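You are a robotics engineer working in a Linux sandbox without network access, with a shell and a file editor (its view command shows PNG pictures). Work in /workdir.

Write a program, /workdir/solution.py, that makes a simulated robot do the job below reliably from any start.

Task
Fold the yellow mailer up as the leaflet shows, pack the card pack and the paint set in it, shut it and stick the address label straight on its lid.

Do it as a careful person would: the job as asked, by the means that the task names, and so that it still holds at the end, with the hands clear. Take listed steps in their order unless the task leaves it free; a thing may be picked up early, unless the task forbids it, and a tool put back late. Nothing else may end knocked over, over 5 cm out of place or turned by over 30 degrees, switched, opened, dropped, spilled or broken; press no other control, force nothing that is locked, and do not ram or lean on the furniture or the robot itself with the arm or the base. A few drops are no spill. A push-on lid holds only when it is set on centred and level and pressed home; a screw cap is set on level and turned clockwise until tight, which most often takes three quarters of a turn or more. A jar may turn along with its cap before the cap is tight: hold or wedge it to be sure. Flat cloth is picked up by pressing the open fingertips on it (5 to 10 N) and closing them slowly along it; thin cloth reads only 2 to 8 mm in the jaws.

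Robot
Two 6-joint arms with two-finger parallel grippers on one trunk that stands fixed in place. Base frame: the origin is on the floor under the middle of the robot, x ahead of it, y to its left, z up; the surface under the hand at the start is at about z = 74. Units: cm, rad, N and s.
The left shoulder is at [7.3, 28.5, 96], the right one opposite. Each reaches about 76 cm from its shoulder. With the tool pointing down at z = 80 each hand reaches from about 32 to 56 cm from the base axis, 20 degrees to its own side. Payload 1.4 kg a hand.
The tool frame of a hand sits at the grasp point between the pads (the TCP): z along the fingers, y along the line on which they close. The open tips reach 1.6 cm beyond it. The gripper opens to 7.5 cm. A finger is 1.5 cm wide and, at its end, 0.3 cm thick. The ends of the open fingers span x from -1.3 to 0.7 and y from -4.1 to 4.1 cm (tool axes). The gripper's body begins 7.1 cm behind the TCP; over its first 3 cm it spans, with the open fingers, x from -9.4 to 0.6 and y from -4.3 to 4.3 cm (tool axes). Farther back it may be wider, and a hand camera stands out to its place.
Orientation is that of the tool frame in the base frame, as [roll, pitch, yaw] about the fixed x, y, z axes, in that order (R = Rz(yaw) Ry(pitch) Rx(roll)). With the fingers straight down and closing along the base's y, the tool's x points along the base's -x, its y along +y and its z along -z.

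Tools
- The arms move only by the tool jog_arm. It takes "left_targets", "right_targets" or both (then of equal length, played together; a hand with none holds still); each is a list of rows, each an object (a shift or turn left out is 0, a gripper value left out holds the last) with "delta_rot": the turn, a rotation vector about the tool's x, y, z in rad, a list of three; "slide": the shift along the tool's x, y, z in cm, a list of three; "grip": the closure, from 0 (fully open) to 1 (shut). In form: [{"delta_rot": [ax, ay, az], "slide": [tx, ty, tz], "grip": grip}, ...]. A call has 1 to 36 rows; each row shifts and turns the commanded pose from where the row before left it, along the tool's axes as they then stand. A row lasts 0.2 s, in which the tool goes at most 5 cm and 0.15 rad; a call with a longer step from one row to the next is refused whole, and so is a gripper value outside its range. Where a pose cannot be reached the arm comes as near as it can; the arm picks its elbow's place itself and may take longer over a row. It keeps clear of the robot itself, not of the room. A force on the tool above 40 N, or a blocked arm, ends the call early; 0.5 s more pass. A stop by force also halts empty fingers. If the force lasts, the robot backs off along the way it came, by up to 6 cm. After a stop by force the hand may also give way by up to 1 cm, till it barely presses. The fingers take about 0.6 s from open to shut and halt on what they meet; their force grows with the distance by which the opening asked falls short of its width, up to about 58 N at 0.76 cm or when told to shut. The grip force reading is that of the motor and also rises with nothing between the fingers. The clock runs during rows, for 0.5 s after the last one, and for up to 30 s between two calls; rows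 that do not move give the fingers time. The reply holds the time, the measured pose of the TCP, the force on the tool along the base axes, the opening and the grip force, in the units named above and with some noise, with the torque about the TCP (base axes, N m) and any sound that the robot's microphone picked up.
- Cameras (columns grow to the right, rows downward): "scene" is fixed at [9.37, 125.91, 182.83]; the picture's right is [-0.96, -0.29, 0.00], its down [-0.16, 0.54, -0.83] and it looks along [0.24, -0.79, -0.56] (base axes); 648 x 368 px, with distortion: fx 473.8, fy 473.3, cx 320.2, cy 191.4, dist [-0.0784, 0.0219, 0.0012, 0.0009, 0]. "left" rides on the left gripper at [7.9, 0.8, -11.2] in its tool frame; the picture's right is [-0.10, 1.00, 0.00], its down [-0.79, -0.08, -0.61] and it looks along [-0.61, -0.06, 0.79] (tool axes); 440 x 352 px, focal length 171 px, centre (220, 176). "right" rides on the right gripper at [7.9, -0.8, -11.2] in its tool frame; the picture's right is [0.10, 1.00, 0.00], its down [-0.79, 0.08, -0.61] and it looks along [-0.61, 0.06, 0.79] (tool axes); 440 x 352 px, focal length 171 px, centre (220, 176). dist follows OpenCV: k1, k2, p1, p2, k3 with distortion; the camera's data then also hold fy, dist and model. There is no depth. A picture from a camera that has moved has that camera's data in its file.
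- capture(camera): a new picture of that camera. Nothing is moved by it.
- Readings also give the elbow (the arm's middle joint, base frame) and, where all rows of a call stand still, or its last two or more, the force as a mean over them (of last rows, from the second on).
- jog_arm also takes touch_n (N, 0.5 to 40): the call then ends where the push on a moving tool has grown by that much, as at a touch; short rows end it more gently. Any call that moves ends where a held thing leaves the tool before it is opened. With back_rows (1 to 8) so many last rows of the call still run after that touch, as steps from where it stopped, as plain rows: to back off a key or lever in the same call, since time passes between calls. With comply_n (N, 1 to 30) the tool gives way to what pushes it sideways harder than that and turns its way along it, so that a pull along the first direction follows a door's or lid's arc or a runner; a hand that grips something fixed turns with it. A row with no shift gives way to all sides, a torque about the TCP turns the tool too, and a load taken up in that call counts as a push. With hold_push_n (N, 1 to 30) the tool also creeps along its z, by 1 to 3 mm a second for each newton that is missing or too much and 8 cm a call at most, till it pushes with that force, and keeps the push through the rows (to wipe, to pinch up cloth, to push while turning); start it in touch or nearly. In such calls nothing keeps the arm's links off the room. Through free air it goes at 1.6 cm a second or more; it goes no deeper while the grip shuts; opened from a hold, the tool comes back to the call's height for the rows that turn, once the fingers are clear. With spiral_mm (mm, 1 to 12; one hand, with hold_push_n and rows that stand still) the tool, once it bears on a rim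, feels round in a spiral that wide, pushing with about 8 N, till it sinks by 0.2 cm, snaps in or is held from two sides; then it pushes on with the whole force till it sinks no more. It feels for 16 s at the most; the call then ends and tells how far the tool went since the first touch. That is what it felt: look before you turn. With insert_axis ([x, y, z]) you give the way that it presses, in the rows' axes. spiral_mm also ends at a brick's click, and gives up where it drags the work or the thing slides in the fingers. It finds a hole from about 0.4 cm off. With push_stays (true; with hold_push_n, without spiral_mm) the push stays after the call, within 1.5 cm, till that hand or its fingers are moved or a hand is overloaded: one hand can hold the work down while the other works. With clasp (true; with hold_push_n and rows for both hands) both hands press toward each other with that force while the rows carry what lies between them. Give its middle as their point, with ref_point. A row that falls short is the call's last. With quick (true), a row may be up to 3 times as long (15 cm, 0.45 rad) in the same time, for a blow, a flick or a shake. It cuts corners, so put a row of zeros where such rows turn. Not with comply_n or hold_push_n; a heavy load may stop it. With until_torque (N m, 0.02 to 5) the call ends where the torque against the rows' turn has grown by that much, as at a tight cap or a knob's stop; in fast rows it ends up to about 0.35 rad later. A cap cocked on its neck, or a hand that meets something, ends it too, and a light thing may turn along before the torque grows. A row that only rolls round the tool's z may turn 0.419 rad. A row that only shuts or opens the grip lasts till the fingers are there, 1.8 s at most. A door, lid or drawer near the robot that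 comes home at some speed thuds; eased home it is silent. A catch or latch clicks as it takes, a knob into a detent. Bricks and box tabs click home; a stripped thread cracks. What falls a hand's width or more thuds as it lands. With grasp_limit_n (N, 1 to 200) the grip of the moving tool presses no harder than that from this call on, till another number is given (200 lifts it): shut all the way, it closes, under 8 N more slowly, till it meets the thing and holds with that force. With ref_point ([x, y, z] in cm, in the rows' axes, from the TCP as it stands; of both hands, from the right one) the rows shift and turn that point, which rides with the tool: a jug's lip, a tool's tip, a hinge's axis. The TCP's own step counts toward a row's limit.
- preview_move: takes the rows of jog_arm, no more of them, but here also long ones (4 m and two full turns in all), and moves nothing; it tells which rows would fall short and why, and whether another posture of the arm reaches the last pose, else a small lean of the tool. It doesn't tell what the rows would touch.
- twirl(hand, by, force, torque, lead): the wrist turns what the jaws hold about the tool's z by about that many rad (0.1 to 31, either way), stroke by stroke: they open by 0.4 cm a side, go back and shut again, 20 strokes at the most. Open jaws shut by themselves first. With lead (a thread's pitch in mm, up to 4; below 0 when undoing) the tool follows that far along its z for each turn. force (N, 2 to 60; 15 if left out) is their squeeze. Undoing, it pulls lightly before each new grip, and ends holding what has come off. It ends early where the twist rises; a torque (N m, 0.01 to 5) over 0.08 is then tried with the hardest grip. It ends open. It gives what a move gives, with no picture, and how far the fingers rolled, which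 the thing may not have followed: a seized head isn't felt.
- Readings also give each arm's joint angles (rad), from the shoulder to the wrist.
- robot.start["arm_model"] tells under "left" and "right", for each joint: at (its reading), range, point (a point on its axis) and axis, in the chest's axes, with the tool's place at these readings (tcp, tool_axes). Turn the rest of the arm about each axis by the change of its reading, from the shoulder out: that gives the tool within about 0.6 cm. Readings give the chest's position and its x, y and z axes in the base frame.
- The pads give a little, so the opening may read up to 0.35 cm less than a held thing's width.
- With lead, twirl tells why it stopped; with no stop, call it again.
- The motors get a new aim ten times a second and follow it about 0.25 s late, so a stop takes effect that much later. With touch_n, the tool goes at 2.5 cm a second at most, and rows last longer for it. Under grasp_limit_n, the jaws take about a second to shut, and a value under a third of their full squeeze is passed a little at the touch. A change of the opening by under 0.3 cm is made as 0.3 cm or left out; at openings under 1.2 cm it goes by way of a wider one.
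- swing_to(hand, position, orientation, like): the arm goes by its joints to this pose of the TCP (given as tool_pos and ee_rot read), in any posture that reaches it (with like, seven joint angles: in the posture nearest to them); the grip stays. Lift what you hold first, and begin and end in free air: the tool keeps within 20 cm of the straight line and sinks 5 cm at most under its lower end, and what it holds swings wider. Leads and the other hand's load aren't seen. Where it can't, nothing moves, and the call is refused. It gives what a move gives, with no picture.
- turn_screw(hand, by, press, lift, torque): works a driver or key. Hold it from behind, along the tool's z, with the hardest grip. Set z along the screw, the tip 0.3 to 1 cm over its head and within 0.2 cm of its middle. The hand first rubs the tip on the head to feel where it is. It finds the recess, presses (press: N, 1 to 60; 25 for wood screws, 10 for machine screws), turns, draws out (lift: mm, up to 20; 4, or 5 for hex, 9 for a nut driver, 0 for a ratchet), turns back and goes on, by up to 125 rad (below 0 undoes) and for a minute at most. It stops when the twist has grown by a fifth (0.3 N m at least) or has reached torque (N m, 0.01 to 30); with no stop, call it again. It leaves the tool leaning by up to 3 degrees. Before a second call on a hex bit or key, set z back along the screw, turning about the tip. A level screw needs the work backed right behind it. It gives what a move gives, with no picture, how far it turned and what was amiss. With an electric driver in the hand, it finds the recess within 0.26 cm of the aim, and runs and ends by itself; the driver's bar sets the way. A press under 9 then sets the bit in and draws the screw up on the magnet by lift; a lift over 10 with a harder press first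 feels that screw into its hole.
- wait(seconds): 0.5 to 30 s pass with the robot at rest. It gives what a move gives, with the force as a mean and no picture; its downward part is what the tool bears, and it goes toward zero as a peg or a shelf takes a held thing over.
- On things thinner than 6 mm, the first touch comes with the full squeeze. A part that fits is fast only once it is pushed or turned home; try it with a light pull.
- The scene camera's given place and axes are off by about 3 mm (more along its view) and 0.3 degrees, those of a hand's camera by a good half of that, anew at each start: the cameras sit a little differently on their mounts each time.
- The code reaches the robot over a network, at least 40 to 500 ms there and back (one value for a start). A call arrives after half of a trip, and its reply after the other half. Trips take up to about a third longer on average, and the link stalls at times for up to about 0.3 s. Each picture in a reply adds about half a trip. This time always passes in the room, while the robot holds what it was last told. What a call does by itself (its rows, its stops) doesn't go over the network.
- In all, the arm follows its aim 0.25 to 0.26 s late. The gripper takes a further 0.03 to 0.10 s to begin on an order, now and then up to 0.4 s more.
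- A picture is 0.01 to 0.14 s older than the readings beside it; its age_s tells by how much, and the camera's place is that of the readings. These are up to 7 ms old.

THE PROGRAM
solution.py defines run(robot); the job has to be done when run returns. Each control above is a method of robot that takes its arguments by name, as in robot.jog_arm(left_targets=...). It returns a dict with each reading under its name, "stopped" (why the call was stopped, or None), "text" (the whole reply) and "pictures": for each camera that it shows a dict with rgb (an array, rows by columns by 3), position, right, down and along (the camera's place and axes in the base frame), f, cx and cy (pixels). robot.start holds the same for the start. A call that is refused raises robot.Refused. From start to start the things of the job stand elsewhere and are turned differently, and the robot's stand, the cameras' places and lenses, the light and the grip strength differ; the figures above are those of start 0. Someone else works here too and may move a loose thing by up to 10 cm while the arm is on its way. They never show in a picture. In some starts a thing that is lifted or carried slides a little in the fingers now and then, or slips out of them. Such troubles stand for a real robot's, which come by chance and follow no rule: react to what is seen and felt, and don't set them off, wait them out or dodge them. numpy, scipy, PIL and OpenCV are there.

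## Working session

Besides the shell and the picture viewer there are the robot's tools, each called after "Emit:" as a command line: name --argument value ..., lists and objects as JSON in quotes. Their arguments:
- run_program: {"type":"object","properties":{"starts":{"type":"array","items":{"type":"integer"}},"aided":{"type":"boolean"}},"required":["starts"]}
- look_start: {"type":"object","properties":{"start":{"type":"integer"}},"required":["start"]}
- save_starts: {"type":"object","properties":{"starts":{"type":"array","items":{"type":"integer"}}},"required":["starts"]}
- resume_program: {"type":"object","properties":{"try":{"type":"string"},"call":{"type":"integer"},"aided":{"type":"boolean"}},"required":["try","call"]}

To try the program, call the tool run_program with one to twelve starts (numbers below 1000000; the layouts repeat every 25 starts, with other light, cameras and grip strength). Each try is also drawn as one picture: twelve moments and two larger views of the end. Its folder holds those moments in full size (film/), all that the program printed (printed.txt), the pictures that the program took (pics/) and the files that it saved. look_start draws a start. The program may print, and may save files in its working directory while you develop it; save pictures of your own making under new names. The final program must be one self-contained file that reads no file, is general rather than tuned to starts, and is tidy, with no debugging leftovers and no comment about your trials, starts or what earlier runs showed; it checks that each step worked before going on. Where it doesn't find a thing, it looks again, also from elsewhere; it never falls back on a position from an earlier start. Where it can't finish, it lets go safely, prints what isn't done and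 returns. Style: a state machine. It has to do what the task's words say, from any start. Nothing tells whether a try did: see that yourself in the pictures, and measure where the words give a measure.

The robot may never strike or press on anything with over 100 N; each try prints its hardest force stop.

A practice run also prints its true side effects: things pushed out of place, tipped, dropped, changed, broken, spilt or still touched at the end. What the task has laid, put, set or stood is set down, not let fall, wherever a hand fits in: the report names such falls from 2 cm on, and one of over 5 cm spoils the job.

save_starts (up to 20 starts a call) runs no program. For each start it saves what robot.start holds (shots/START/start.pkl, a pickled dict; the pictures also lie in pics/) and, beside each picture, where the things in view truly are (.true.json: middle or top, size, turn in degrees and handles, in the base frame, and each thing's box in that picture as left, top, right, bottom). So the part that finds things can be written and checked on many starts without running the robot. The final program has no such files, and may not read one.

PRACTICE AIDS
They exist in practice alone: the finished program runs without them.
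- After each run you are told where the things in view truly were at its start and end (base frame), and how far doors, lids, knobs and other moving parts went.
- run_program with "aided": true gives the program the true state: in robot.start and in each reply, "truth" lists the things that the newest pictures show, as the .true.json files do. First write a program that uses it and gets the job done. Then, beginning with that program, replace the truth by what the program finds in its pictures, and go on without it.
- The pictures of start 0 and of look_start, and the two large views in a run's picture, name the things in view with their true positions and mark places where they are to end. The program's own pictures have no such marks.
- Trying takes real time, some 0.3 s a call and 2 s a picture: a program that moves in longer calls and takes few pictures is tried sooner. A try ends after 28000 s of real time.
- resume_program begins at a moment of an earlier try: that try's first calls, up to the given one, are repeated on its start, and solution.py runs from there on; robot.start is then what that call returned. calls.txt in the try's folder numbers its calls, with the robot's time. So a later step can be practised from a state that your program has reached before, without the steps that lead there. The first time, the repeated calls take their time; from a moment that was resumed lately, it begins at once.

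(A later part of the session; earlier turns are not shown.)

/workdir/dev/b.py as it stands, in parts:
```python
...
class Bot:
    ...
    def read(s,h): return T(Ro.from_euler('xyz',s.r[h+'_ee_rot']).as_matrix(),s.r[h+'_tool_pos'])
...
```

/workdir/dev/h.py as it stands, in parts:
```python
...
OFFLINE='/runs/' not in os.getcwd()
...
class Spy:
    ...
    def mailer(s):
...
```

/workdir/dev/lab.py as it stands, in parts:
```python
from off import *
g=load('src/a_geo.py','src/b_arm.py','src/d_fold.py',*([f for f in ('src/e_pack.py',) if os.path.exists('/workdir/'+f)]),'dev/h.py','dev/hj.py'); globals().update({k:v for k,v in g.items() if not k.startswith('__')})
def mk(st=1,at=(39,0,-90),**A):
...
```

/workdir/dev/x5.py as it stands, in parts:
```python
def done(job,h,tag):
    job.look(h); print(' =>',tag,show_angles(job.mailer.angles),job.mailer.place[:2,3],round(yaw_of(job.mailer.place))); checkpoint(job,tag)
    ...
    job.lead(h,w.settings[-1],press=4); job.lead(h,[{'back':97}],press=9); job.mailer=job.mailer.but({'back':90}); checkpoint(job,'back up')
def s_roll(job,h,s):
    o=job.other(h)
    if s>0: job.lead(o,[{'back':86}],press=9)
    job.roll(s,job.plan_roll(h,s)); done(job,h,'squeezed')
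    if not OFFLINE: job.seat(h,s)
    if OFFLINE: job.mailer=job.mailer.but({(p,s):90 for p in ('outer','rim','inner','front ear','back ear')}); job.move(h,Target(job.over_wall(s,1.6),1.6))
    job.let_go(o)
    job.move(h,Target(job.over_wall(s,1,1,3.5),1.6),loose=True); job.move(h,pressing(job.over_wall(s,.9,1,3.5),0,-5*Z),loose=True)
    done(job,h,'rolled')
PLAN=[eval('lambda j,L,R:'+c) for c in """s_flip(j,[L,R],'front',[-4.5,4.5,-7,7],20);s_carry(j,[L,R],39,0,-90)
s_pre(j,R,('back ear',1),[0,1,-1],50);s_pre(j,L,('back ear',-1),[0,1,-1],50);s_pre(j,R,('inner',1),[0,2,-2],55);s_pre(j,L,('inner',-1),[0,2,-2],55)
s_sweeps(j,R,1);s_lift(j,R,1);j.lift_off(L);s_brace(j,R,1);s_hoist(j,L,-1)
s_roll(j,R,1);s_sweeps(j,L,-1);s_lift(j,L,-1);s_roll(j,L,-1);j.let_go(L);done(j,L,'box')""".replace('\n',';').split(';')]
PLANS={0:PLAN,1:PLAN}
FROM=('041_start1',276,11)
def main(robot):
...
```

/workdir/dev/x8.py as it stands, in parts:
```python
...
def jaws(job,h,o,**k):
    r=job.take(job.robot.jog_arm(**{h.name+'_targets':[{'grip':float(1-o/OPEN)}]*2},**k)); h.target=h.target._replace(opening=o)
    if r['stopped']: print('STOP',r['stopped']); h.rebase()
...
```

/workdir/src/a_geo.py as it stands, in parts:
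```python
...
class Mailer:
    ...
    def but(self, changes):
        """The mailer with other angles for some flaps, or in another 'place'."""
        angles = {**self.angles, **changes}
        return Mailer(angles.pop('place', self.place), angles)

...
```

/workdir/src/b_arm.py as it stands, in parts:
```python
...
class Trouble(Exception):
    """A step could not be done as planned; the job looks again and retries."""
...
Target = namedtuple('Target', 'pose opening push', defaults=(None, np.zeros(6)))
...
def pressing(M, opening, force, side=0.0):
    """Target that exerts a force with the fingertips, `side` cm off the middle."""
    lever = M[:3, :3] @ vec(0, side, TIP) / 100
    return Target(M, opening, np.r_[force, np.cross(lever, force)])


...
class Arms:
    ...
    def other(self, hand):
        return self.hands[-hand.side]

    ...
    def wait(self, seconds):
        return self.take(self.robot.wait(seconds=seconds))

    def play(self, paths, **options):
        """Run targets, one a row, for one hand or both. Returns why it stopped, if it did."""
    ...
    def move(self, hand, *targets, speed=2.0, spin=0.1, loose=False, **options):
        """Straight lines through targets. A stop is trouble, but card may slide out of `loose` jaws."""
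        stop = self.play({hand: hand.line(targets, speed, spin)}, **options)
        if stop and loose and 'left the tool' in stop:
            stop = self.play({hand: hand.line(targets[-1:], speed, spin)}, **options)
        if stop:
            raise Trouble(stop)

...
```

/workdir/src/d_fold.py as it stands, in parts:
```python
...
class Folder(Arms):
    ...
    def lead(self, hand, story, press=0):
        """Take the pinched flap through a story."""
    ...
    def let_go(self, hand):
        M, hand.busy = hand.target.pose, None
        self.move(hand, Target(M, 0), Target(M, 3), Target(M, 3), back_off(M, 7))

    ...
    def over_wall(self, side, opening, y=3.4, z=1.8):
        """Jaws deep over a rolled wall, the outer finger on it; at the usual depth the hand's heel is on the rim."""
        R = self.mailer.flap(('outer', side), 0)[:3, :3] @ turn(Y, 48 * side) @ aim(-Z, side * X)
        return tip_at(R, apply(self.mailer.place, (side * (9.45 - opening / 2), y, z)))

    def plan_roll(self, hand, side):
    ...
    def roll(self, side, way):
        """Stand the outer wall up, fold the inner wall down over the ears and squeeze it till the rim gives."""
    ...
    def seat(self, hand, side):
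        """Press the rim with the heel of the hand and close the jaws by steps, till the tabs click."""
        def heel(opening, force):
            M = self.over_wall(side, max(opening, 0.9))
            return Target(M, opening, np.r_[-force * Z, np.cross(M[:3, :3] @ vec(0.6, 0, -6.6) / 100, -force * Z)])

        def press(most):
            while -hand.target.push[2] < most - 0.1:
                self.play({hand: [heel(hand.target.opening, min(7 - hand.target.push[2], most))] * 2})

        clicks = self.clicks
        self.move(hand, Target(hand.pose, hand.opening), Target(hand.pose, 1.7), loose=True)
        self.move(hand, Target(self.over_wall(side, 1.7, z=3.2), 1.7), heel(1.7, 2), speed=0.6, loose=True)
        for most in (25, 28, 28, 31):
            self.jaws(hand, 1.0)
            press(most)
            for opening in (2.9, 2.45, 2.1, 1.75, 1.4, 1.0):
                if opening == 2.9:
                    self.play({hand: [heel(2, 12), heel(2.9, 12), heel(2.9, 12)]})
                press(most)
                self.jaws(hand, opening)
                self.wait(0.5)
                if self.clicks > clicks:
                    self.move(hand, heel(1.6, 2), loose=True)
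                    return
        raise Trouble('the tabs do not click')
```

```bash
cd /workdir; python3 - <<'EOF'
s=open('src/d_fold.py').read()
i=s.index('        clicks = self.clicks')
s=s[:i]+'''        clicks = self.clicks
        self.move(hand, Target(hand.pose, hand.opening), Target(hand.pose, 1.7), loose=True)
        self.move(hand, Target(self.over_wall(side, 1.7, z=3.2), 1.7), heel(1.7, 2), speed=0.6, loose=True)
        for most in (25, 28, 31):
            self.jaws(hand, 1.1)
            press(14)
            self.play({hand: [heel(2, 13), heel(2.9, 13), heel(2.9, 13)]})
            for opening in (2.9, 2.4, 1.9, 1.45, 1.0, 1.0, 1.8):
                press(most)
                self.jaws(hand, opening)
                self.wait(0.5)
            if self.clicks > clicks:
                press(most)
                self.move(hand, heel(1.8, 0), loose=True)
                return
        raise Trouble('the tabs do not click')
'''
open('src/d_fold.py','w').write(s)
s=open('dev/x5.py').read()
i=s.index('def s_roll'); j=s.index('PLAN=')
s=s[:i]+'''def s_roll(job,h,s):
    o=job.other(h)
    if s>0: job.lead(o,[{'back':88}],press=9)
    job.roll(s,job.plan_roll(h,s)); done(job,h,'squeezed')
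def s_seat(job,h,s):
    o=job.other(h)
    if s>0: job.jaws(h,1.5); job.lead(o,[{'back':97}],press=9)
    if not OFFLINE: job.seat(h,s)
    if OFFLINE: job.mailer=job.mailer.but({(p,s):90 for p in ('outer','rim','inner','front ear','back ear')}); job.move(h,Target(job.over_wall(s,1.6),1.6))
    job.let_go(o)
    job.move(h,Target(job.over_wall(s,1,1,3.5),1.8),loose=True); job.move(h,pressing(job.over_wall(s,.9,1,3.5),0,-5*Z),loose=True)
    done(job,h,'rolled')
'''+s[j:]
s=s.replace("s_roll(j,R,1);","s_roll(j,R,1);s_seat(j,R,1);").replace("s_roll(j,L,-1);","s_roll(j,L,-1);s_seat(j,L,-1);").replace("('041_start1',276,11)","('056_start1',295,12)")
open('dev/x5.py','w').write(s)
EOF
dev/mk dev/x5.py
```

```text
(no output)
```

Emit:
resume_program --try "056_start1" --call 295 --aided true

```text
start 1: the program ran to its end; ended at 605 s after 120 calls; force stops 0; side effects: parcel right side is still touched; parcel right inner is still touched; picture: runs/058_start1/film.png
truly, at the start (base frame, cm): yellow mailer middle [36.7, 1.4, 74.1], turned -88.0 degrees; card pack middle [44.5, -31.8, 76.0], turned -172.0 degrees; yellow mailer inside top [37.1, 1.4, 74.3], turned -88.0 degrees; paint set middle [45.1, -41.8, 76.0], turned -179.0 degrees; address label middle [42.7, 30.3, 81.5], turned -73.0 degrees; yellow mailer left front ear middle [27.6, 12.8, 74.1], turned to -0.0 degrees (shut 90.0, open 0.0); yellow mailer left outer wall middle [36.4, 13.8, 74.1], turned to -0.0 degrees (shut 90.0, open 0.0); yellow mailer left wall top middle [36.3, 17.2, 74.1], turned to 0.0 degrees (shut 90.0, open 0.0); yellow mailer front wall middle [27.8, 1.2, 74.1], turned to 0.0 degrees (shut 90.0, open 0.0); yellow mailer left inner wall middle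 [36.2, 20.5, 74.1], turned to 0.0 degrees (shut 90.0, open 0.0); yellow mailer left back ear middle [45.2, 13.3, 74.1], turned to 0.0 degrees (shut 90.0, open 0.0); yellow mailer back wall middle [45.7, 1.7, 74.1], turned to -0.0 degrees (shut 90.0, open 0.0); yellow mailer right inner wall middle [37.2, -17.7, 74.1], turned to 0.0 degrees (shut 90.0, open 0.0); yellow mailer right wall top middle [37.1, -14.3, 74.1], turned to 0.0 degrees (shut 90.0, open 0.0); yellow mailer right front ear middle [28.2, -10.4, 74.1], turned to -0.0 degrees (shut 90.0, open 0.0); yellow mailer right outer wall middle [37.1, -11.0, 74.1], turned to -0.0 degrees (shut 90.0, open 0.0)
truly, at the end (base frame, cm): yellow mailer middle [41.9, -1.6, 74.1], turned -93.0 degrees; card pack middle [44.5, -31.8, 76.0], turned -172.0 degrees; yellow mailer inside top [42.3, -1.7, 74.3], turned -93.0 degrees; paint set middle [45.1, -41.8, 76.0], turned -179.0 degrees; address label middle [42.7, 30.3, 81.5], turned -73.0 degrees; yellow mailer right front ear middle [38.0, -10.4, 77.2], turned to 89.9 degrees (shut 90.0, open 0.0); yellow mailer right inner wall middle [41.4, -10.3, 77.4], turned to 100.7 degrees (shut 90.0, open 0.0); yellow mailer right outer wall middle [41.3, -10.9, 77.2], turned to 90.4 degrees (shut 90.0, open 0.0); yellow mailer right wall top middle [41.4, -10.6, 80.3], turned to 79.7 degrees (shut 90.0, open 0.0); yellow mailer right back ear middle [44.8, -10.8, 77.2], turned to 90.0 degrees (shut 90.0, open 0.0); yellow mailer left lid wing middle [49.0, 8.4, 86.1], turned to 1.5 degrees (shut 90.0, open 0.0); yellow mailer left inner wall middle [42.9, 15.6, 76.9], turned to 68.4 degrees (shut 90.0, open 0.0); yellow mailer left back ear middle [46.3, 8.3, 77.2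], turned to 62.5 degrees (shut 90.0, open 0.0); yellow mailer front wall middle [35.9, -1.3, 77.2], turned to 88.0 degrees (shut 90.0, open 0.0); yellow mailer left wall top middle [42.8, 14.1, 74.2], turned to -0.5 degrees (shut 90.0, open 0.0); yellow mailer left outer wall middle [42.6, 10.7, 74.2], turned to 0.1 degrees (shut 90.0, open 0.0)
truly, parts that move: yellow mailer left front ear turns from 90 (shut) to 0 (open) degrees: -0 at the start, -8.3 to -0 on the way, -8.1 at the end; yellow mailer left outer wall turns from 90 (shut) to 0 (open) degrees: -0 at the start, -0 to 0.4 on the way, 0.1 at the end; yellow mailer left wall top turns from 90 (shut) to 0 (open) degrees: 0 at the start, -0.5 to 0 on the way, -0.5 at the end; yellow mailer front wall turns from 90 (shut) to 0 (open) degrees: 0 at the start, 0 to 88.1 on the way, 88 at the end; yellow mailer left inner wall turns from 90 (shut) to 0 (open) degrees: 0 at the start, 0 to 68.9 on the way, 68.4 at the end; yellow mailer left back ear turns from 90 (shut) to 0 (open) degrees: 0 at the start, 0 to 66.1 on the way, 62.5 at the end; yellow mailer back wall turns from 90 (shut) to 0 (open) degrees: -0 at the start, -0 to 87.3 on the way, 86.2 at the end; yellow mailer right inner wall turns from 90 (shut) to 0 (open) degrees: 0 at the start, 0 to 122.9 on the way, 100.7 at the end
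```

```bash
cd /workdir; dev/lg 058_start1 | sed 's/m\[.*F/F/' | cut -c1-130
```

```text
 tab 7.87 0.56 #296 jaws 1.50>1.41 grip 5 Fz 2 Rr=48 
#297 447s l [-9.6 3.5 2.9] F [-0 -1 5] o0.21 lag8.4/0.26 Ri=121 Lbe=66 Rr=52 |box 0.4 0.1 -0.1 -3° t0 
#298 448s r [9.2 0.3 2.9] F [-0 -0 1] o1.67 Rr=48 |box 0.4 0.1 -0.1 -3° t0 
#299 451s r [9.3 3.1 1.9] F [2 -2 8] o1.71 Lbe=61 |box 0.8 1.3 -0.1 3° t0 
 tab 8.39 0.47 #300 jaws 1.10>1.20 grip 4 Fz 0 Rr=54 stopped in row 2 (right hand): the held thing left the tool; the comma
#301 453s r [9.4 3.2 2 ] F [0 1 2] o1.16 |box 0.6 1.5 0.0 3° t1 stopped in row 1 (right hand): the held thing left the tool; th
#302 454s r [9.4 3.2 1.8] F [2 -2 9] o1.13 lag3.2/0.09 Rr=57 |box 0.6 1.4 0.0 3° t0 
#303 455s r [9.4 3.2 1.8] F [1 -2 16] o1.12 lag6.5/0.20 Ri=120 |box 0.6 1.4 0.0 3° t0 
#304 457s r [8.5 3.2 1.6] F [3 -3 16] o2.93 lag6.2/0.18 Ri=99 Rr=61 |box 0.7 1.4 0.0 3° t0 
#305 458s r [8.6 3 1.6] F [-1 0 20] o2.93 lag9.4/0.28 |box 0.7 1.4 0.0 3° t0 
#306 459s r [8.9 2.8 1.2] F [0 -0 25] o2.93 lag11.2/0.34 Ri=97 Rr=66 |box 0.7 1.4 0.0 3° t0 
 tab 6.86 0.58 #307 jaws 2.90>2.93 grip 0 Fz 26  
 tab 7.56 0.33 #309 jaws 2.40>2.28 grip 1 Fz 26 Rr=74 Rfe=91 
 tab 7.82 0.45 #311 jaws 1.90>1.88 grip 1 Fz 2 Ri=110 Lbe=63 Rr=62 Rfe=90 stopped in row 2 (right hand): the held thing left the t
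#313 467s r [8.5 3.4 1.7] F [-2 2 9] o1.88 lag3.3/0.10 Ri=104 Rr=66 |box 0.1 1.6 0.0 3° t0 
#314 468s r [8.5 3.3 1.7] F [-2 1 16] o1.86 lag6.6/0.21 |box 0.1 1.6 0.0 3° t0 
#315 469s r [8.6 3.1 1.5] F [-2 2 20] o1.86 lag9.7/0.31 Ri=102 Rr=68 |box 0.1 1.6 0.0 3° t0 
#316 470s r [8.6 3.1 1.5] F [-3 2 23] o1.85 lag11.5/0.37 Ri=98 Rr=73 |box 0.1 1.6 0.0 3° t0 
 tab 7.91 0.32 #317 jaws 1.45>1.57 grip 12 Fz 25 Ri=101 Rr=72 
 tab 8.70 0.31 #319 jaws 1.00>0.90 grip 40 Fz 3 Ri=110 Rr=70 stopped in row 2 (right hand): the held thing left the tool; the comm
#321 477s r [8.8 3.5 1.8] F [-1 2 7] o0.88 lag3.6/0.11 |box -0.1 1.7 0.0 2° t0 
#322 478s r [8.7 3.3 1.6] F [0 2 12] o0.88 lag6.9/0.21 |box -0.1 1.7 0.0 2° t0 
#323 479s r [8.7 3.2 1.5] F [-0 1 17] o0.88 lag10.1/0.32 |box -0.1 1.7 0.0 2° t0 
#324 480s r [8.7 3.1 1.5] F [1 1 20] o0.88 lag11.9/0.38 |box -0.1 1.6 0.0 2° t0 
 tab 8.70 0.31 #325 jaws 1.00>0.88 grip 40 Fz 21  
 tab 7.76 0.33 #327 jaws 1.80>1.76 grip 0 Fz 21 Ri=97 Rr=74 
 tab 8.28 0.32 #329 jaws 1.10>1.25 grip 11 Fz 22 Ri=107 Rr=69 
#330 488s r [8.2 3.1 1.5] F [2 1 14] o2.93 lag6.2/0.18 |box 0.2 1.5 0.0 3° t0 
#331 489s r [8.3 2.8 1.3] F [1 0 23] o2.93 lag9.2/0.28 |box 0.2 1.5 0.0 3° t0 
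#332 490s r [8.4 2.6 0.9] F [0 3 24] o2.93 lag12.1/0.38 |box 0.2 1.5 0.0 3° t0 
#333 491s r [8.5 2.6 0.9] F [1 2 28] o2.93 lag12.6/0.39 Ri=106 |box 0.2 1.5 0.0 3° t0 
 tab 8.27 0.32 #334 jaws 2.90>2.93 grip 0 Fz 26  
 tab 8.27 0.31 #336 jaws 2.40>2.45 grip 1 Fz 30  
 tab 8.27 0.31 #338 jaws 1.90>1.88 grip 1 Fz 29 Rbe=91 Rfe=91 
 tab 8.28 0.32 #340 jaws 1.45>1.68 grip 11 Fz 30 Ri=108 
 tab 8.55 0.32 #342 jaws 1.00>1.11 grip 9 Fz 28 Ri=110 
 tab 8.57 0.32 #344 jaws 1.00>1.09 grip 8 Fz 29  
 tab 7.86 0.32 #346 jaws 1.80>1.81 grip 0 Fz 28 Ri=99 Rbe=90 Rr=74 Rfe=89 
 tab 8.28 0.32 #348 jaws 1.10>1.27 grip 16 Fz 29 Ri=107 Rbe=92 Rfe=91 Rr=69 
#349 510s r [8.1 3.1 1.6] F [1 0 16] o2.86 lag6.2/0.19 Rbe=90 Rfe=90 |box 0.3 1.5 0.0 3° t0 
#350 511s r [8.3 2.7 1.2] F [0 -0 23] o2.87 lag9.1/0.27 |box 0.3 1.4 0.0 3° t0 
#351 512s r [8.5 2.4 0.7] F [-1 2 26] o2.87 lag12.0/0.35 |box 0.3 1.4 0.0 3° t0 
#352 513s r [8.5 2.4 0.7] F [-1 4 28] o2.86 lag13.8/0.42 Ri=106 Rr=70 |box 0.3 1.4 0.0 3° t0 
 tab 8.28 0.31 #353 jaws 2.90>2.87 grip 0 Fz 30  
 tab 8.29 0.31 #355 jaws 2.40>2.39 grip 1 Fz 31  
 tab 8.28 0.31 #357 jaws 1.90>1.92 grip 1 Fz 31  
 tab 8.28 0.32 #359 jaws 1.45>1.62 grip 11 Fz 33 Ri=108 Rbe=92 Rfe=91 Rr=69 
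 tab 8.69 0.30 #361 jaws 1.00>1.09 grip 9 Fz 30 Ri=110 Rbe=90 Rr=70 
 tab 8.69 0.29 #363 jaws 1.00>1.09 grip 8 Fz 30  
  SOUND #365 heard: click, click ['heard']
 tab 8.57 0.20 #365 jaws 1.80>1.81 grip 1 Fz 28 Ri=99 Rfe=90 Rr=80 
#367 530s r [9 3.1 1.5] F [-1 -1 4] o1.81 Rr=82 |box 0.3 1.4 -0.1 2° t0 
#368 533s l [-11.5 2.2 12.1] F [0 2 -2] o3.01 lag6.4/0.27 fr=88 ba=87 |box -0.2 2.7 -0.1 0° t0 
#369 534s r [9.2 0.3 2.6] F [-2 2 -2] o1.79 |box 0.2 1.9 -0.1 -3° t0 
#370 535s r [9.2 0.3 2.5] F [-1 1 5] o0.85 Rr=80 |box 0.4 1.5 0.0 -1° t0 
 => rolled fr=88 ba=87 Rfe=90 Rbe=90 Ro=90 Rr=80 Ri=100 Lfe=-8 Lbe=63 Li=68 [41.6 -0.7] -92
== CK 372 rolled t=535 Lfe=-8 fr=88 Li=68 Lbe=63 ba=87 Ri=100 Rr=80 Rfe=90 Ro=90 Rbe=90
 > sweep a flap round left (yaw -176 tilt 24, (0.4, 4), 148) cost 1.7 k5 fr/finger4:1.5 other:4.4
#373 541s l [-10.9 -4 13 ] F [-2 -2 0] o0.00 lag5.7/0.27 
#376 546s l [-4.2 1.1 10 ] F [-2 -0 0] o0.00 lag8.0/0.28 
#378 550s l [-9.8 2 15.9] F [1 0 -1] o0.00 lag6.1/0.27 
 => swept fr=88 ba=87 Rfe=90 Rbe=90 Ro=90 Rr=80 Ri=100 Lfe=-8 Lbe=63 Li=68 [41.6 -0.7] -92
== CK 380 swept t=550 Lfe=-8 fr=88 Li=68 Lbe=63 ba=87 Ri=100 Rr=80 Rfe=90 Ro=90 Rbe=90
 > sweep a flap round left (yaw -176 tilt 24, (0.4, 4), 148) cost 1.7 k5 fr/finger4:1.5 other:4.4
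#381 554s l [-10.8 -3.7 13 ] F [1 3 0] o0.00 lag5.9/0.27 
#384 558s l [-4.2 1.5 10.4] F [1 1 -0] o0.00 lag8.5/0.29 
#386 562s l [-9.8 1.9 15.8] F [1 -1 -2] o0.00 lag6.0/0.27 
 => swept fr=88 ba=87 Rfe=90 Rbe=90 Ro=90 Rr=80 Ri=100 Lfe=-8 Lbe=62 Li=68 [41.5 -0.7] -92
== CK 388 swept t=562 Lfe=-8 fr=88 Li=68 Lbe=62 ba=87 Ri=100 Rr=80 Rfe=90 Ro=90 Rbe=90
 > sweep a flap round left (yaw 82 tilt 29, (0, 4), 152) cost 2.0 k5 ba/finger0:1.8 other:3.4
#389 570s l [-12.4 7.8 16.1] F [-0 -3 1] o0.00 lag7.2/0.26 Lw=-5 li=-4 
#392 574s l [-5.7 9.5 12.3] F [-3 -5 -0] o0.00 lag7.8/0.20 Ri=101 Lw=-2 li=-10 ba=84 |box 0.9 0.9 0.0 -4° t0 
#394 578s l [-10.8 6.5 17.1] F [1 1 -2] o0.00 lag6.7/0.27 |box 0.9 0.8 -0.1 -3° t0 
 => swept fr=88 ba=84 li=-10 Rfe=90 Rbe=90 Ro=90 Rr=80 Ri=101 Lfe=-8 Lbe=62 Lw=-2 Li=68 [42.3 -1.6] -95
== CK 396 swept t=578 Lfe=-8 fr=88 Li=68 Lbe=62 ba=84 Ri=101 Rr=80 Rfe=90 Ro=90 Rbe=90 li=-10 Lw=-2
 > sweep a flap round left (yaw 88 tilt 16, (0, 4), 152) cost 1.8 k5 other:1.8 ba/finger0:2.0
#397 581s l [-12.9 8.2 17.1] F [-1 -2 -1] o0.00 lag8.0/0.28 li=-1 
#400 585s l [-9.2 12.5 15.4] F [-9 -2 2] o0.00 lag12.4/0.32 Lw=2 li=-12 tu=-3 |box 0.6 0.5 0.1 -3° t1 
#402 589s l [-11.3 6.6 18 ] F [0 0 -2] o0.00 lag7.2/0.26 tu=-1 ba=86 li=1 |box 0.1 -0.3 -0.1 2° t0 
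 => swept fr=88 ba=86 Rfe=90 Rbe=90 Ro=90 Rr=80 Ri=101 Lfe=-8 Lbe=62 Lw=2 Li=68 [41.9 -1.7] -93
== CK 404 swept t=589 Lfe=-8 fr=88 Li=68 Lbe=62 ba=86 Ri=101 Rr=80 Rfe=90 Ro=90 Rbe=90 Lw=2
 > pinch a flap left ((-2, -25, -1), 2.4, 86.5, (Lo=48 Li=48, Lo=96 Li=0)) cost 1.9 k1 feeder/finger6:3.2 Lfe/finger2:3.4
#405 595s l [-17.1 -0.6 14.3] F [1 3 -0] o4.63 lag5.1/0.27 
#408 597s l [-16.4 2.8 9.7] F [-1 -3 1] o4.63 lag6.5/0.27 
#409 598s l [-16.2 3.2 9.5] F [-0 -3 0] o4.63 lag6.7/0.28 
#410 598s l [-16 3 9.4] F [-1 -1 -1] o4.63 lag7.0/0.29 
#411 599s l [-16 3 9.4] F [-1 -2 1] o4.63 lag7.0/0.29 
#412 601s l [-15.8 3 9.2] F [-1 0 -0] o1.34 lag6.7/0.27 
#413 602s l [-16.1 3 9.1] F [1 2 -1] o0.00 lag6.7/0.27 
#414 604s l [-14.9 2.9 9.7] F [0 1 -2] o0.00 lag6.5/0.27 
TROUBLE the flap is not between the fingers
```

```bash
cd /workdir; ls; ls dev src; wc -l src/*.py dev/*.py; cat src/a_geo.py
```

```text
dev
pics
runs
shots
solution.py
src
start0
v
dev:
b.py
build.sh
c1.py
cal.pkl
cal.py
cal2.py
colfit.py
colfit2.py
colfit3.py
d_old.py
e1.py
e10.py
e2.py
e3.py
e4.py
e5.py
e6.py
e7.py
e8.py
e9.py
flat.py
geo.py
h.py
hj.py
k.py
kin0.py
lab.py
lay.py
lay2.py
lg
mk
mk.sh
mont.py
o
off.py
offrun.py
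queue
rect.py
src_bak1
src_bak2
stiff.py
t1.py
t2.py
t3.py
t4.py
t5.py
t6.py
t7.py
tab.py
u.py
x1.py
x2.py
x3.py
x4.py
x5.py
x6.py
x7.py
x8.py

src:
a_geo.py
b_arm.py
d_fold.py
   311 src/a_geo.py
   250 src/b_arm.py
   396 src/d_fold.py
    73 dev/b.py
    70 dev/c1.py
    20 dev/cal.py
    29 dev/cal2.py
    31 dev/colfit.py
    12 dev/colfit2.py
    23 dev/colfit3.py
   314 dev/d_old.py
    12 dev/e1.py
    18 dev/e10.py
    21 dev/e2.py
    14 dev/e3.py
    30 dev/e4.py
    23 dev/e5.py
    32 dev/e6.py
    27 dev/e7.py
    19 dev/e8.py
    18 dev/e9.py
    43 dev/flat.py
    14 dev/geo.py
    83 dev/h.py
    60 dev/hj.py
    52 dev/k.py
    19 dev/kin0.py
    18 dev/lab.py
    11 dev/lay.py
    16 dev/lay2.py
    19 dev/mont.py
    23 dev/off.py
     3 dev/offrun.py
    35 dev/rect.py
    19 dev/stiff.py
    15 dev/t1.py
    21 dev/t2.py
    17 dev/t3.py
    14 dev/t4.py
    18 dev/t5.py
     3 dev/t6.py
    15 dev/t7.py
     9 dev/tab.py
    18 dev/u.py
     6 dev/x1.py
    30 dev/x2.py
    37 dev/x3.py
    37 dev/x4.py
    64 dev/x5.py
    13 dev/x6.py
     9 dev/x7.py
   150 dev/x8.py
  2634 total
from collections import namedtuple
from contextlib import suppress
from functools import cached_property, partial
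from itertools import product

import cv2
import numpy as np
from scipy.ndimage import map_coordinates
from scipy.optimize import least_squares
from scipy.spatial.distance import cdist
from scipy.spatial.transform import Rotation

# ---------------------------------------------------------------- geometry

X, Y, Z = np.eye(3)
TABLE = 74.0


def vec(*values):
    return np.array(values, float)


def unit(v):
    return np.asarray(v, float) / np.linalg.norm(v)


def sind(deg):
    return np.sin(np.radians(deg))


def cosd(deg):
    return np.cos(np.radians(deg))


def wrap(deg, period=360):
    return (deg + period / 2) % period - period / 2


def turn(axis, deg):
    """Rotation matrix about an axis."""
    x, y, z = unit(axis)
    K = np.array([[0, -z, y], [z, 0, -x], [-y, x, 0]])
    return np.eye(3) + sind(deg) * K + (1 - cosd(deg)) * K @ K


def pose(R=None, p=(0, 0, 0)):
    M = np.zeros(np.shape(p)[:-1] + (4, 4))
    M[..., :3, :3] = np.eye(3) if R is None else R
    M[..., :3, 3], M[..., 3, 3] = p, 1
    return M


def flat_pose(x, y, yaw, z=TABLE):
    return pose(turn(Z, yaw), (x, y, z))


def yaw_of(M):
    return np.degrees(np.arctan2(M[1, 0], M[0, 0]))


def twist(x):
    """Pose from a rotation vector and a shift."""
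    return pose(Rotation.from_rotvec(x[:3]).as_matrix(), x[3:6])


def inv(M):
    return pose(M[:3, :3].T, -M[:3, :3].T @ M[:3, 3])


def apply(M, points):
    """Move points by a pose, or sets of points by a stack of poses."""
    shift = M[:3, 3] if M.ndim == 2 else M[..., None, :3, 3]
    return np.asarray(points, float) @ M[..., :3, :3].swapaxes(-1, -2) + shift


def shifted(M, by):
    return pose(None, by) @ M


def rotvec(R):
    return Rotation.from_matrix(R).as_rotvec()


def distance(A, B):
    """Shift (cm) and turn (rad) between two poses."""
    cosine = (np.sum(A[:3, :3] * B[:3, :3]) - 1) / 2
    return np.linalg.norm(A[:3, 3] - B[:3, 3]), np.arccos(np.clip(cosine, -1, 1))


def blend(A, B, t):
    step = rotvec(A[:3, :3].T @ B[:3, :3])
    return pose(A[:3, :3] @ Rotation.from_rotvec(step * t).as_matrix(),
                A[:3, 3] * (1 - t) + B[:3, 3] * t)


def aim(z, x):
    """Tool orientation with the fingers along z and the camera side toward x."""
    z = unit(z)
    x = unit(x - z * np.dot(x, z))
    return np.column_stack([x, np.cross(z, x), z])


def tip_at(R, point, side=0.0):
    """Tool pose with a fingertip, `side` cm off the middle, at a point."""
    return pose(R, np.asarray(point, float) - R @ vec(0, side, TIP))


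# ---------------------------------------------------------------- arm model

TIP = 1.6
OPEN = 7.5
LIMITS = np.array([[-2.58, 3.02], [-1.536, 2.06], [0.035, 3.054],
                   [-1.536, 1.536], [0.035, 3.107], [-2.06, 2.06]])
STIFFNESS = vec(80, 80, 80, 10, 10, 10)
FRICTION = np.radians([0.15, 0.5, 0.35, 0.3, 0.28, 0.33])
FLANGE = np.array([[0, 0, 1], [0, 1, 0], [-1, 0, 0.0]])
HAND = vec(16.63, 0, -4.4)
UPPER, FORE, WRIST = 26.4, vec(24.5, 0, 6), 7.4


def rot(axis, angle):
    """Rotation matrices about a coordinate axis (0, 1 or 2), for any array of angles."""
    i, j = (axis + 1) % 3, (axis + 2) % 3
    R = np.zeros(np.shape(angle) + (3, 3))
    R[..., axis, axis] = 1
    R[..., i, i] = R[..., j, j] = np.cos(angle)
    R[..., j, i] = np.sin(angle)
    R[..., i, j] = -R[..., j, i]
    return R


def chain(side, q):
    """Tool poses, joint places and joint axes; side is +1 (left) or -1."""
    q = np.moveaxis(q, -1, 0)
    R = rot(2, -side * q[0])
    root = vec(6, 30 * side, 96) + 0 * R[..., 0]
    shoulder, across, vertical = root + 2 * R[..., 0], R[..., 1], R[..., 2]
    R = R @ rot(1, q[1])
    elbow = shoulder + UPPER * R[..., 2]
    R = R @ rot(1, q[2] - np.pi / 2)
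    pitch = elbow + R @ FORE
    R = R @ rot(1, q[3])
    wrist, up = pitch + WRIST * R[..., 0], R[..., 2]
    R = R @ rot(2, side * (q[4] - np.pi / 2)) @ rot(0, -side * q[5])
    places = np.stack([root, shoulder, elbow, pitch, wrist, wrist], -2)
    axes = np.stack([-side * vertical, across, across, across, side * up, -side * R[..., 0]], -2)
    return pose(R @ FLANGE, wrist + R @ HAND), places, axes


def inverse(side, M):
    """Joint angles for tool poses, and by how much the arm is short of full stretch."""
    R = M[..., :3, :3] @ FLANGE.T
    x, y, z = np.moveaxis(M[..., :3, 3] - R @ HAND - vec(6, 30 * side, 96), -1, 0)
    bearing = np.arctan2(y, x)
    L = rot(2, -bearing) @ R
    yaw, pitch = np.arcsin(np.clip(L[..., 1, 0], -1, 1)), np.arctan2(-L[..., 2, 0], L[..., 0, 0])
    N = rot(2, -yaw) @ rot(1, -pitch) @ L
    out, up = np.hypot(x, y) - 2 - WRIST * np.cos(pitch), z + WRIST * np.sin(pitch)
    fore, reach = np.hypot(FORE[0], FORE[2]), np.hypot(out, up)
    bend = np.arccos(np.clip((reach ** 2 - UPPER ** 2 - fore ** 2) / (2 * UPPER * fore), -1, 1))
    q1 = np.arctan2(out, up) - np.arctan2(fore * np.sin(bend), UPPER + fore * np.cos(bend))
    q2 = bend + np.arctan2(FORE[2], FORE[0])
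    q = np.stack([-side * bearing, q1, q2, pitch - q1 - q2 + np.pi / 2,
                  side * yaw + np.pi / 2, -side * np.arctan2(N[..., 2, 1], N[..., 1, 1])], -1)
    return q, UPPER + fore - reach


def torques(side, q, force, point, moment=(0, 0, 0)):
    """Joint torques (N m) that exert a force at a point, and a moment."""
    _, places, axes = chain(side, q)
    return np.sum(axes * (np.cross((point - places) / 100, force) + moment), axis=1)


def weight_torques(side, q):
    M, P, axes = chain(side, q)
    centres = np.array([(P[1] + P[2]) / 2, (P[2] + P[3]) / 2, P[3], P[4], apply(M, (-4, 0, -9))])
    weights = vec(1.3, 1.0, 0.45, 0.4, 0.9) * 0.098
    carried = np.array([[1, 1, 1, 1, 1], [1, 1, 1, 1, 1], [0, 1, 1, 1, 1],
                        [0, 0, 0, 1, 1], [0, 0, 0, 0, 1], [0, 0, 0, 0, 1]]) * weights
    lever = carried @ centres - carried.sum(1)[:, None] * P
    return axes[:, 1] * lever[:, 0] - axes[:, 0] * lever[:, 1]


def true_pose(side, q, errors, load=0.0):
    """Where the tool is. The errors: joint offsets, camera mount, stand, sag (six of each)."""
    middle = pose(None, (37, 0, TABLE))
    M = chain(side, q + errors[:6] + errors[18:24] * (weight_torques(side, q) - load))[0]
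    return middle @ twist(errors[12:18]) @ inv(middle) @ M


# Balls (x, y, z, radius) that cover one finger and the rest of a hand.
FINGER = np.array([[0, .2, .3, .45], [-1, .2, 0, .4], [0, .4, -1.5, .6], [-2, .4, -1.6, .5],
                   [0, .6, -3.2, .7], [-3, .6, -3.2, .7], [-1.5, .7, -3.5, .7],
                   [-.3, .9, -5.2, 1], [-3, .9, -5.3, 1], [-5.6, .9, -5.3, 1],
                   [-.5, 1.1, -7, 1.1], [-4.4, 1.1, -7, 1.1], [-8.3, 1.1, -7, 1.1]])
BODY = np.array([[x, y, -8.8, 1.8] for x in (-1.1, -4.4, -7.7) for y in (-2.6, 0, 2.6)]
                + [[-4.4, 0, -12.5, 3.5], [7.9, 1, -11.5, 2], [7.9, -1, -11.5, 2],
                   [4.8, 0, -12, 1.3], [2, 0, -12, 1.3]])


HAND_BALLS = np.vstack([FINGER, FINGER * (1, -1, 1, 1), BODY])
JAW_TRAVEL = np.repeat([Y / 2, -Y / 2, 0 * Y], (len(FINGER), len(FINGER), len(BODY)), axis=0)
RADII = np.r_[HAND_BALLS[:, 3], 5.6, 3.8, 3.8, 4.5, 4.3, 4.8, 4.0]
FINGERS = 2 * len(FINGER)


def arm_balls(side, M, opening):
    """Centres of the balls that cover a hand, its wrist and its forearm."""
    _, places, axes = chain(side, inverse(side, M)[0])
    elbow, pitch, wrist = np.moveaxis(places[..., 2:5, :], -2, 0)
    up, back = side * axes[..., 4, :], (elbow - pitch) / np.linalg.norm(FORE)
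    links = [wrist + 3 * up, wrist - 2.5 * up, pitch - 3 * side * axes[..., 3, :], pitch,
             (pitch + wrist) / 2 + 4 * up, pitch + 6 * back, pitch + 12 * back]
    hand = apply(M, HAND_BALLS[:, :3] + np.multiply.outer(opening, JAW_TRAVEL))
    return np.concatenate([hand, np.stack(links, -2)], -2)


# ---------------------------------------------------------------- the mailer
# Its frame: origin on the table under the middle of the base, X to the right,
# Y toward the lid. Flaps that come in pairs are keyed (name, +1 or -1 along X).

CARD = 0.3


def mirrored(half):
    return half + [(-x, y) for x, y in half[::-1]]


def mailer_panels():
    """name: (parent, middle of the crease, direction away from it, outline)."""
    panels = {
        'base': (None, (0, 0), (0, 1), mirrored([(9.32, -5.91), (9.32, 5.91)])),
        'front': ('base', (0, -5.91), (0, -1), mirrored([(8.99, -11.95), (8.99, -5.91)])),
        'back': ('base', (0, 5.91), (0, 1), mirrored([(8.99, 5.91), (8.99, 11.97)])),
        'lid': ('back', (0, 11.97), (0, 1), mirrored([(8.22, 11.97), (8.22, 23.46)])),
        'tuck': ('lid', (0, 23.46), (0, 1), mirrored(
            [(7.75, 23.46), (7.75, 27), (7.5, 27.9), (6.7, 28.65), (5.6, 28.95)]))}
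    ear = [(8.99, 6.15), (14.5, 6.15), (14.5, 10.15), (12.3, 11.65), (8.99, 11.85)]
    pairs = {
        'front ear': ('front', (8.99, -9), [(x, -y) for x, y in ear[::-1]]),
        'back ear': ('back', (8.99, 9), ear),
        'wing': ('lid', (8.22, 18.5), [(8.22, 12.05), (9.5, 12.6), (11, 13.7), (12.4, 15.5), (13.4, 17.1),
                                       (13.45, 19), (13.3, 21.1), (8.22, 22.9)]),
        'outer': ('base', (9.32, 0), [(9.32, -5.95), (15.44, -5.95), (15.44, 5.95), (9.32, 5.95)]),
        'rim': ('outer', (15.44, 0), [(15.44, -5.65), (16.11, -5.65), (16.11, 5.65), (15.44, 5.65)]),
        'inner': ('rim', (16.11, 0), [(16.11, -5.65), (22, -5.35), (22, 5.35), (16.11, 5.65)])}
    for s in (1, -1):
        for name, (parent, (x, y), outline) in pairs.items():
            panels[name, s] = ((parent, s) if parent in pairs else parent, (s * x, y), (s, 0),
                               [(s * a, b) for a, b in outline[::s]])
    return {name: (parent, vec(*crease, CARD / 2), vec(*away, 0), np.array(outline, float))
            for name, (parent, crease, away, outline) in panels.items()}


PANELS = mailer_panels()
NAMES = list(PANELS)
CREASES = np.array([pose(np.column_stack([np.cross(away, Z), away, Z]), crease) for _, crease, away, _ in PANELS.values()])
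UNCREASE = np.linalg.inv(CREASES)


def edge_lines(outline):
    """Outward normal and offset of each edge of a convex outline, padded to ten."""
    along = np.roll(outline, -1, 0) - outline
    normals = along[:, ::-1] * (1, -1) / np.linalg.norm(along, axis=1)[:, None]
    return np.resize(np.c_[normals, -np.sum(outline * normals, 1)], (10, 3))


EDGE_LINES = np.array([edge_lines(panel[3]) for panel in PANELS.values()])


def beside_panels(local):
    """How far points, given in each panel's own frame, lie outside its outline."""
    return (EDGE_LINES[..., :2] @ local[..., :2].swapaxes(-1, -2) + EDGE_LINES[..., 2:]).max(-2)


def in_frames(frames, points):
    """Points in the frame of each panel."""
    return (points[..., None, :, :] - frames[..., None, :3, 3]) @ frames[..., :3, :3]


def panel_gaps(frames, centres):
    """Distance of each panel (rows) from each point (columns)."""
    local = in_frames(frames, centres)
    return np.hypot(np.maximum(beside_panels(local), 0), local[..., 2] - CARD / 2) - CARD / 2


class Mailer:
    """Where the mailer lies and how far each flap is folded (degrees)."""

    def __init__(self, place, angles=()):
        self.place = place
        self.angles = {**dict.fromkeys(PANELS, 0.0), **dict(angles)}

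    def but(self, changes):
        """The mailer with other angles for some flaps, or in another 'place'."""
        angles = {**self.angles, **changes}
        return Mailer(angles.pop('place', self.place), angles)

    @cached_property
    def frames(self):
        """For each panel, the pose that takes its flat outline to where it is."""
        bends = CREASES @ pose(rot(0, np.radians([self.angles[name] for name in NAMES])), 0 * CREASES[:, 0, :3]) @ UNCREASE
        frames = {None: self.place}
        for name, bend in zip(NAMES, bends):
            frames[name] = frames[PANELS[name][0]] @ bend
        return np.array([frames[name] for name in NAMES])

    def flap(self, name, angle=None):
        """Frame of a flap: origin on its crease, y away from it, z out of its inner face."""
        frame = self.frames[NAMES.index(name)] @ CREASES[NAMES.index(name)]
        return frame if angle is None else frame @ pose(turn(X, angle - self.angles[name]))
```

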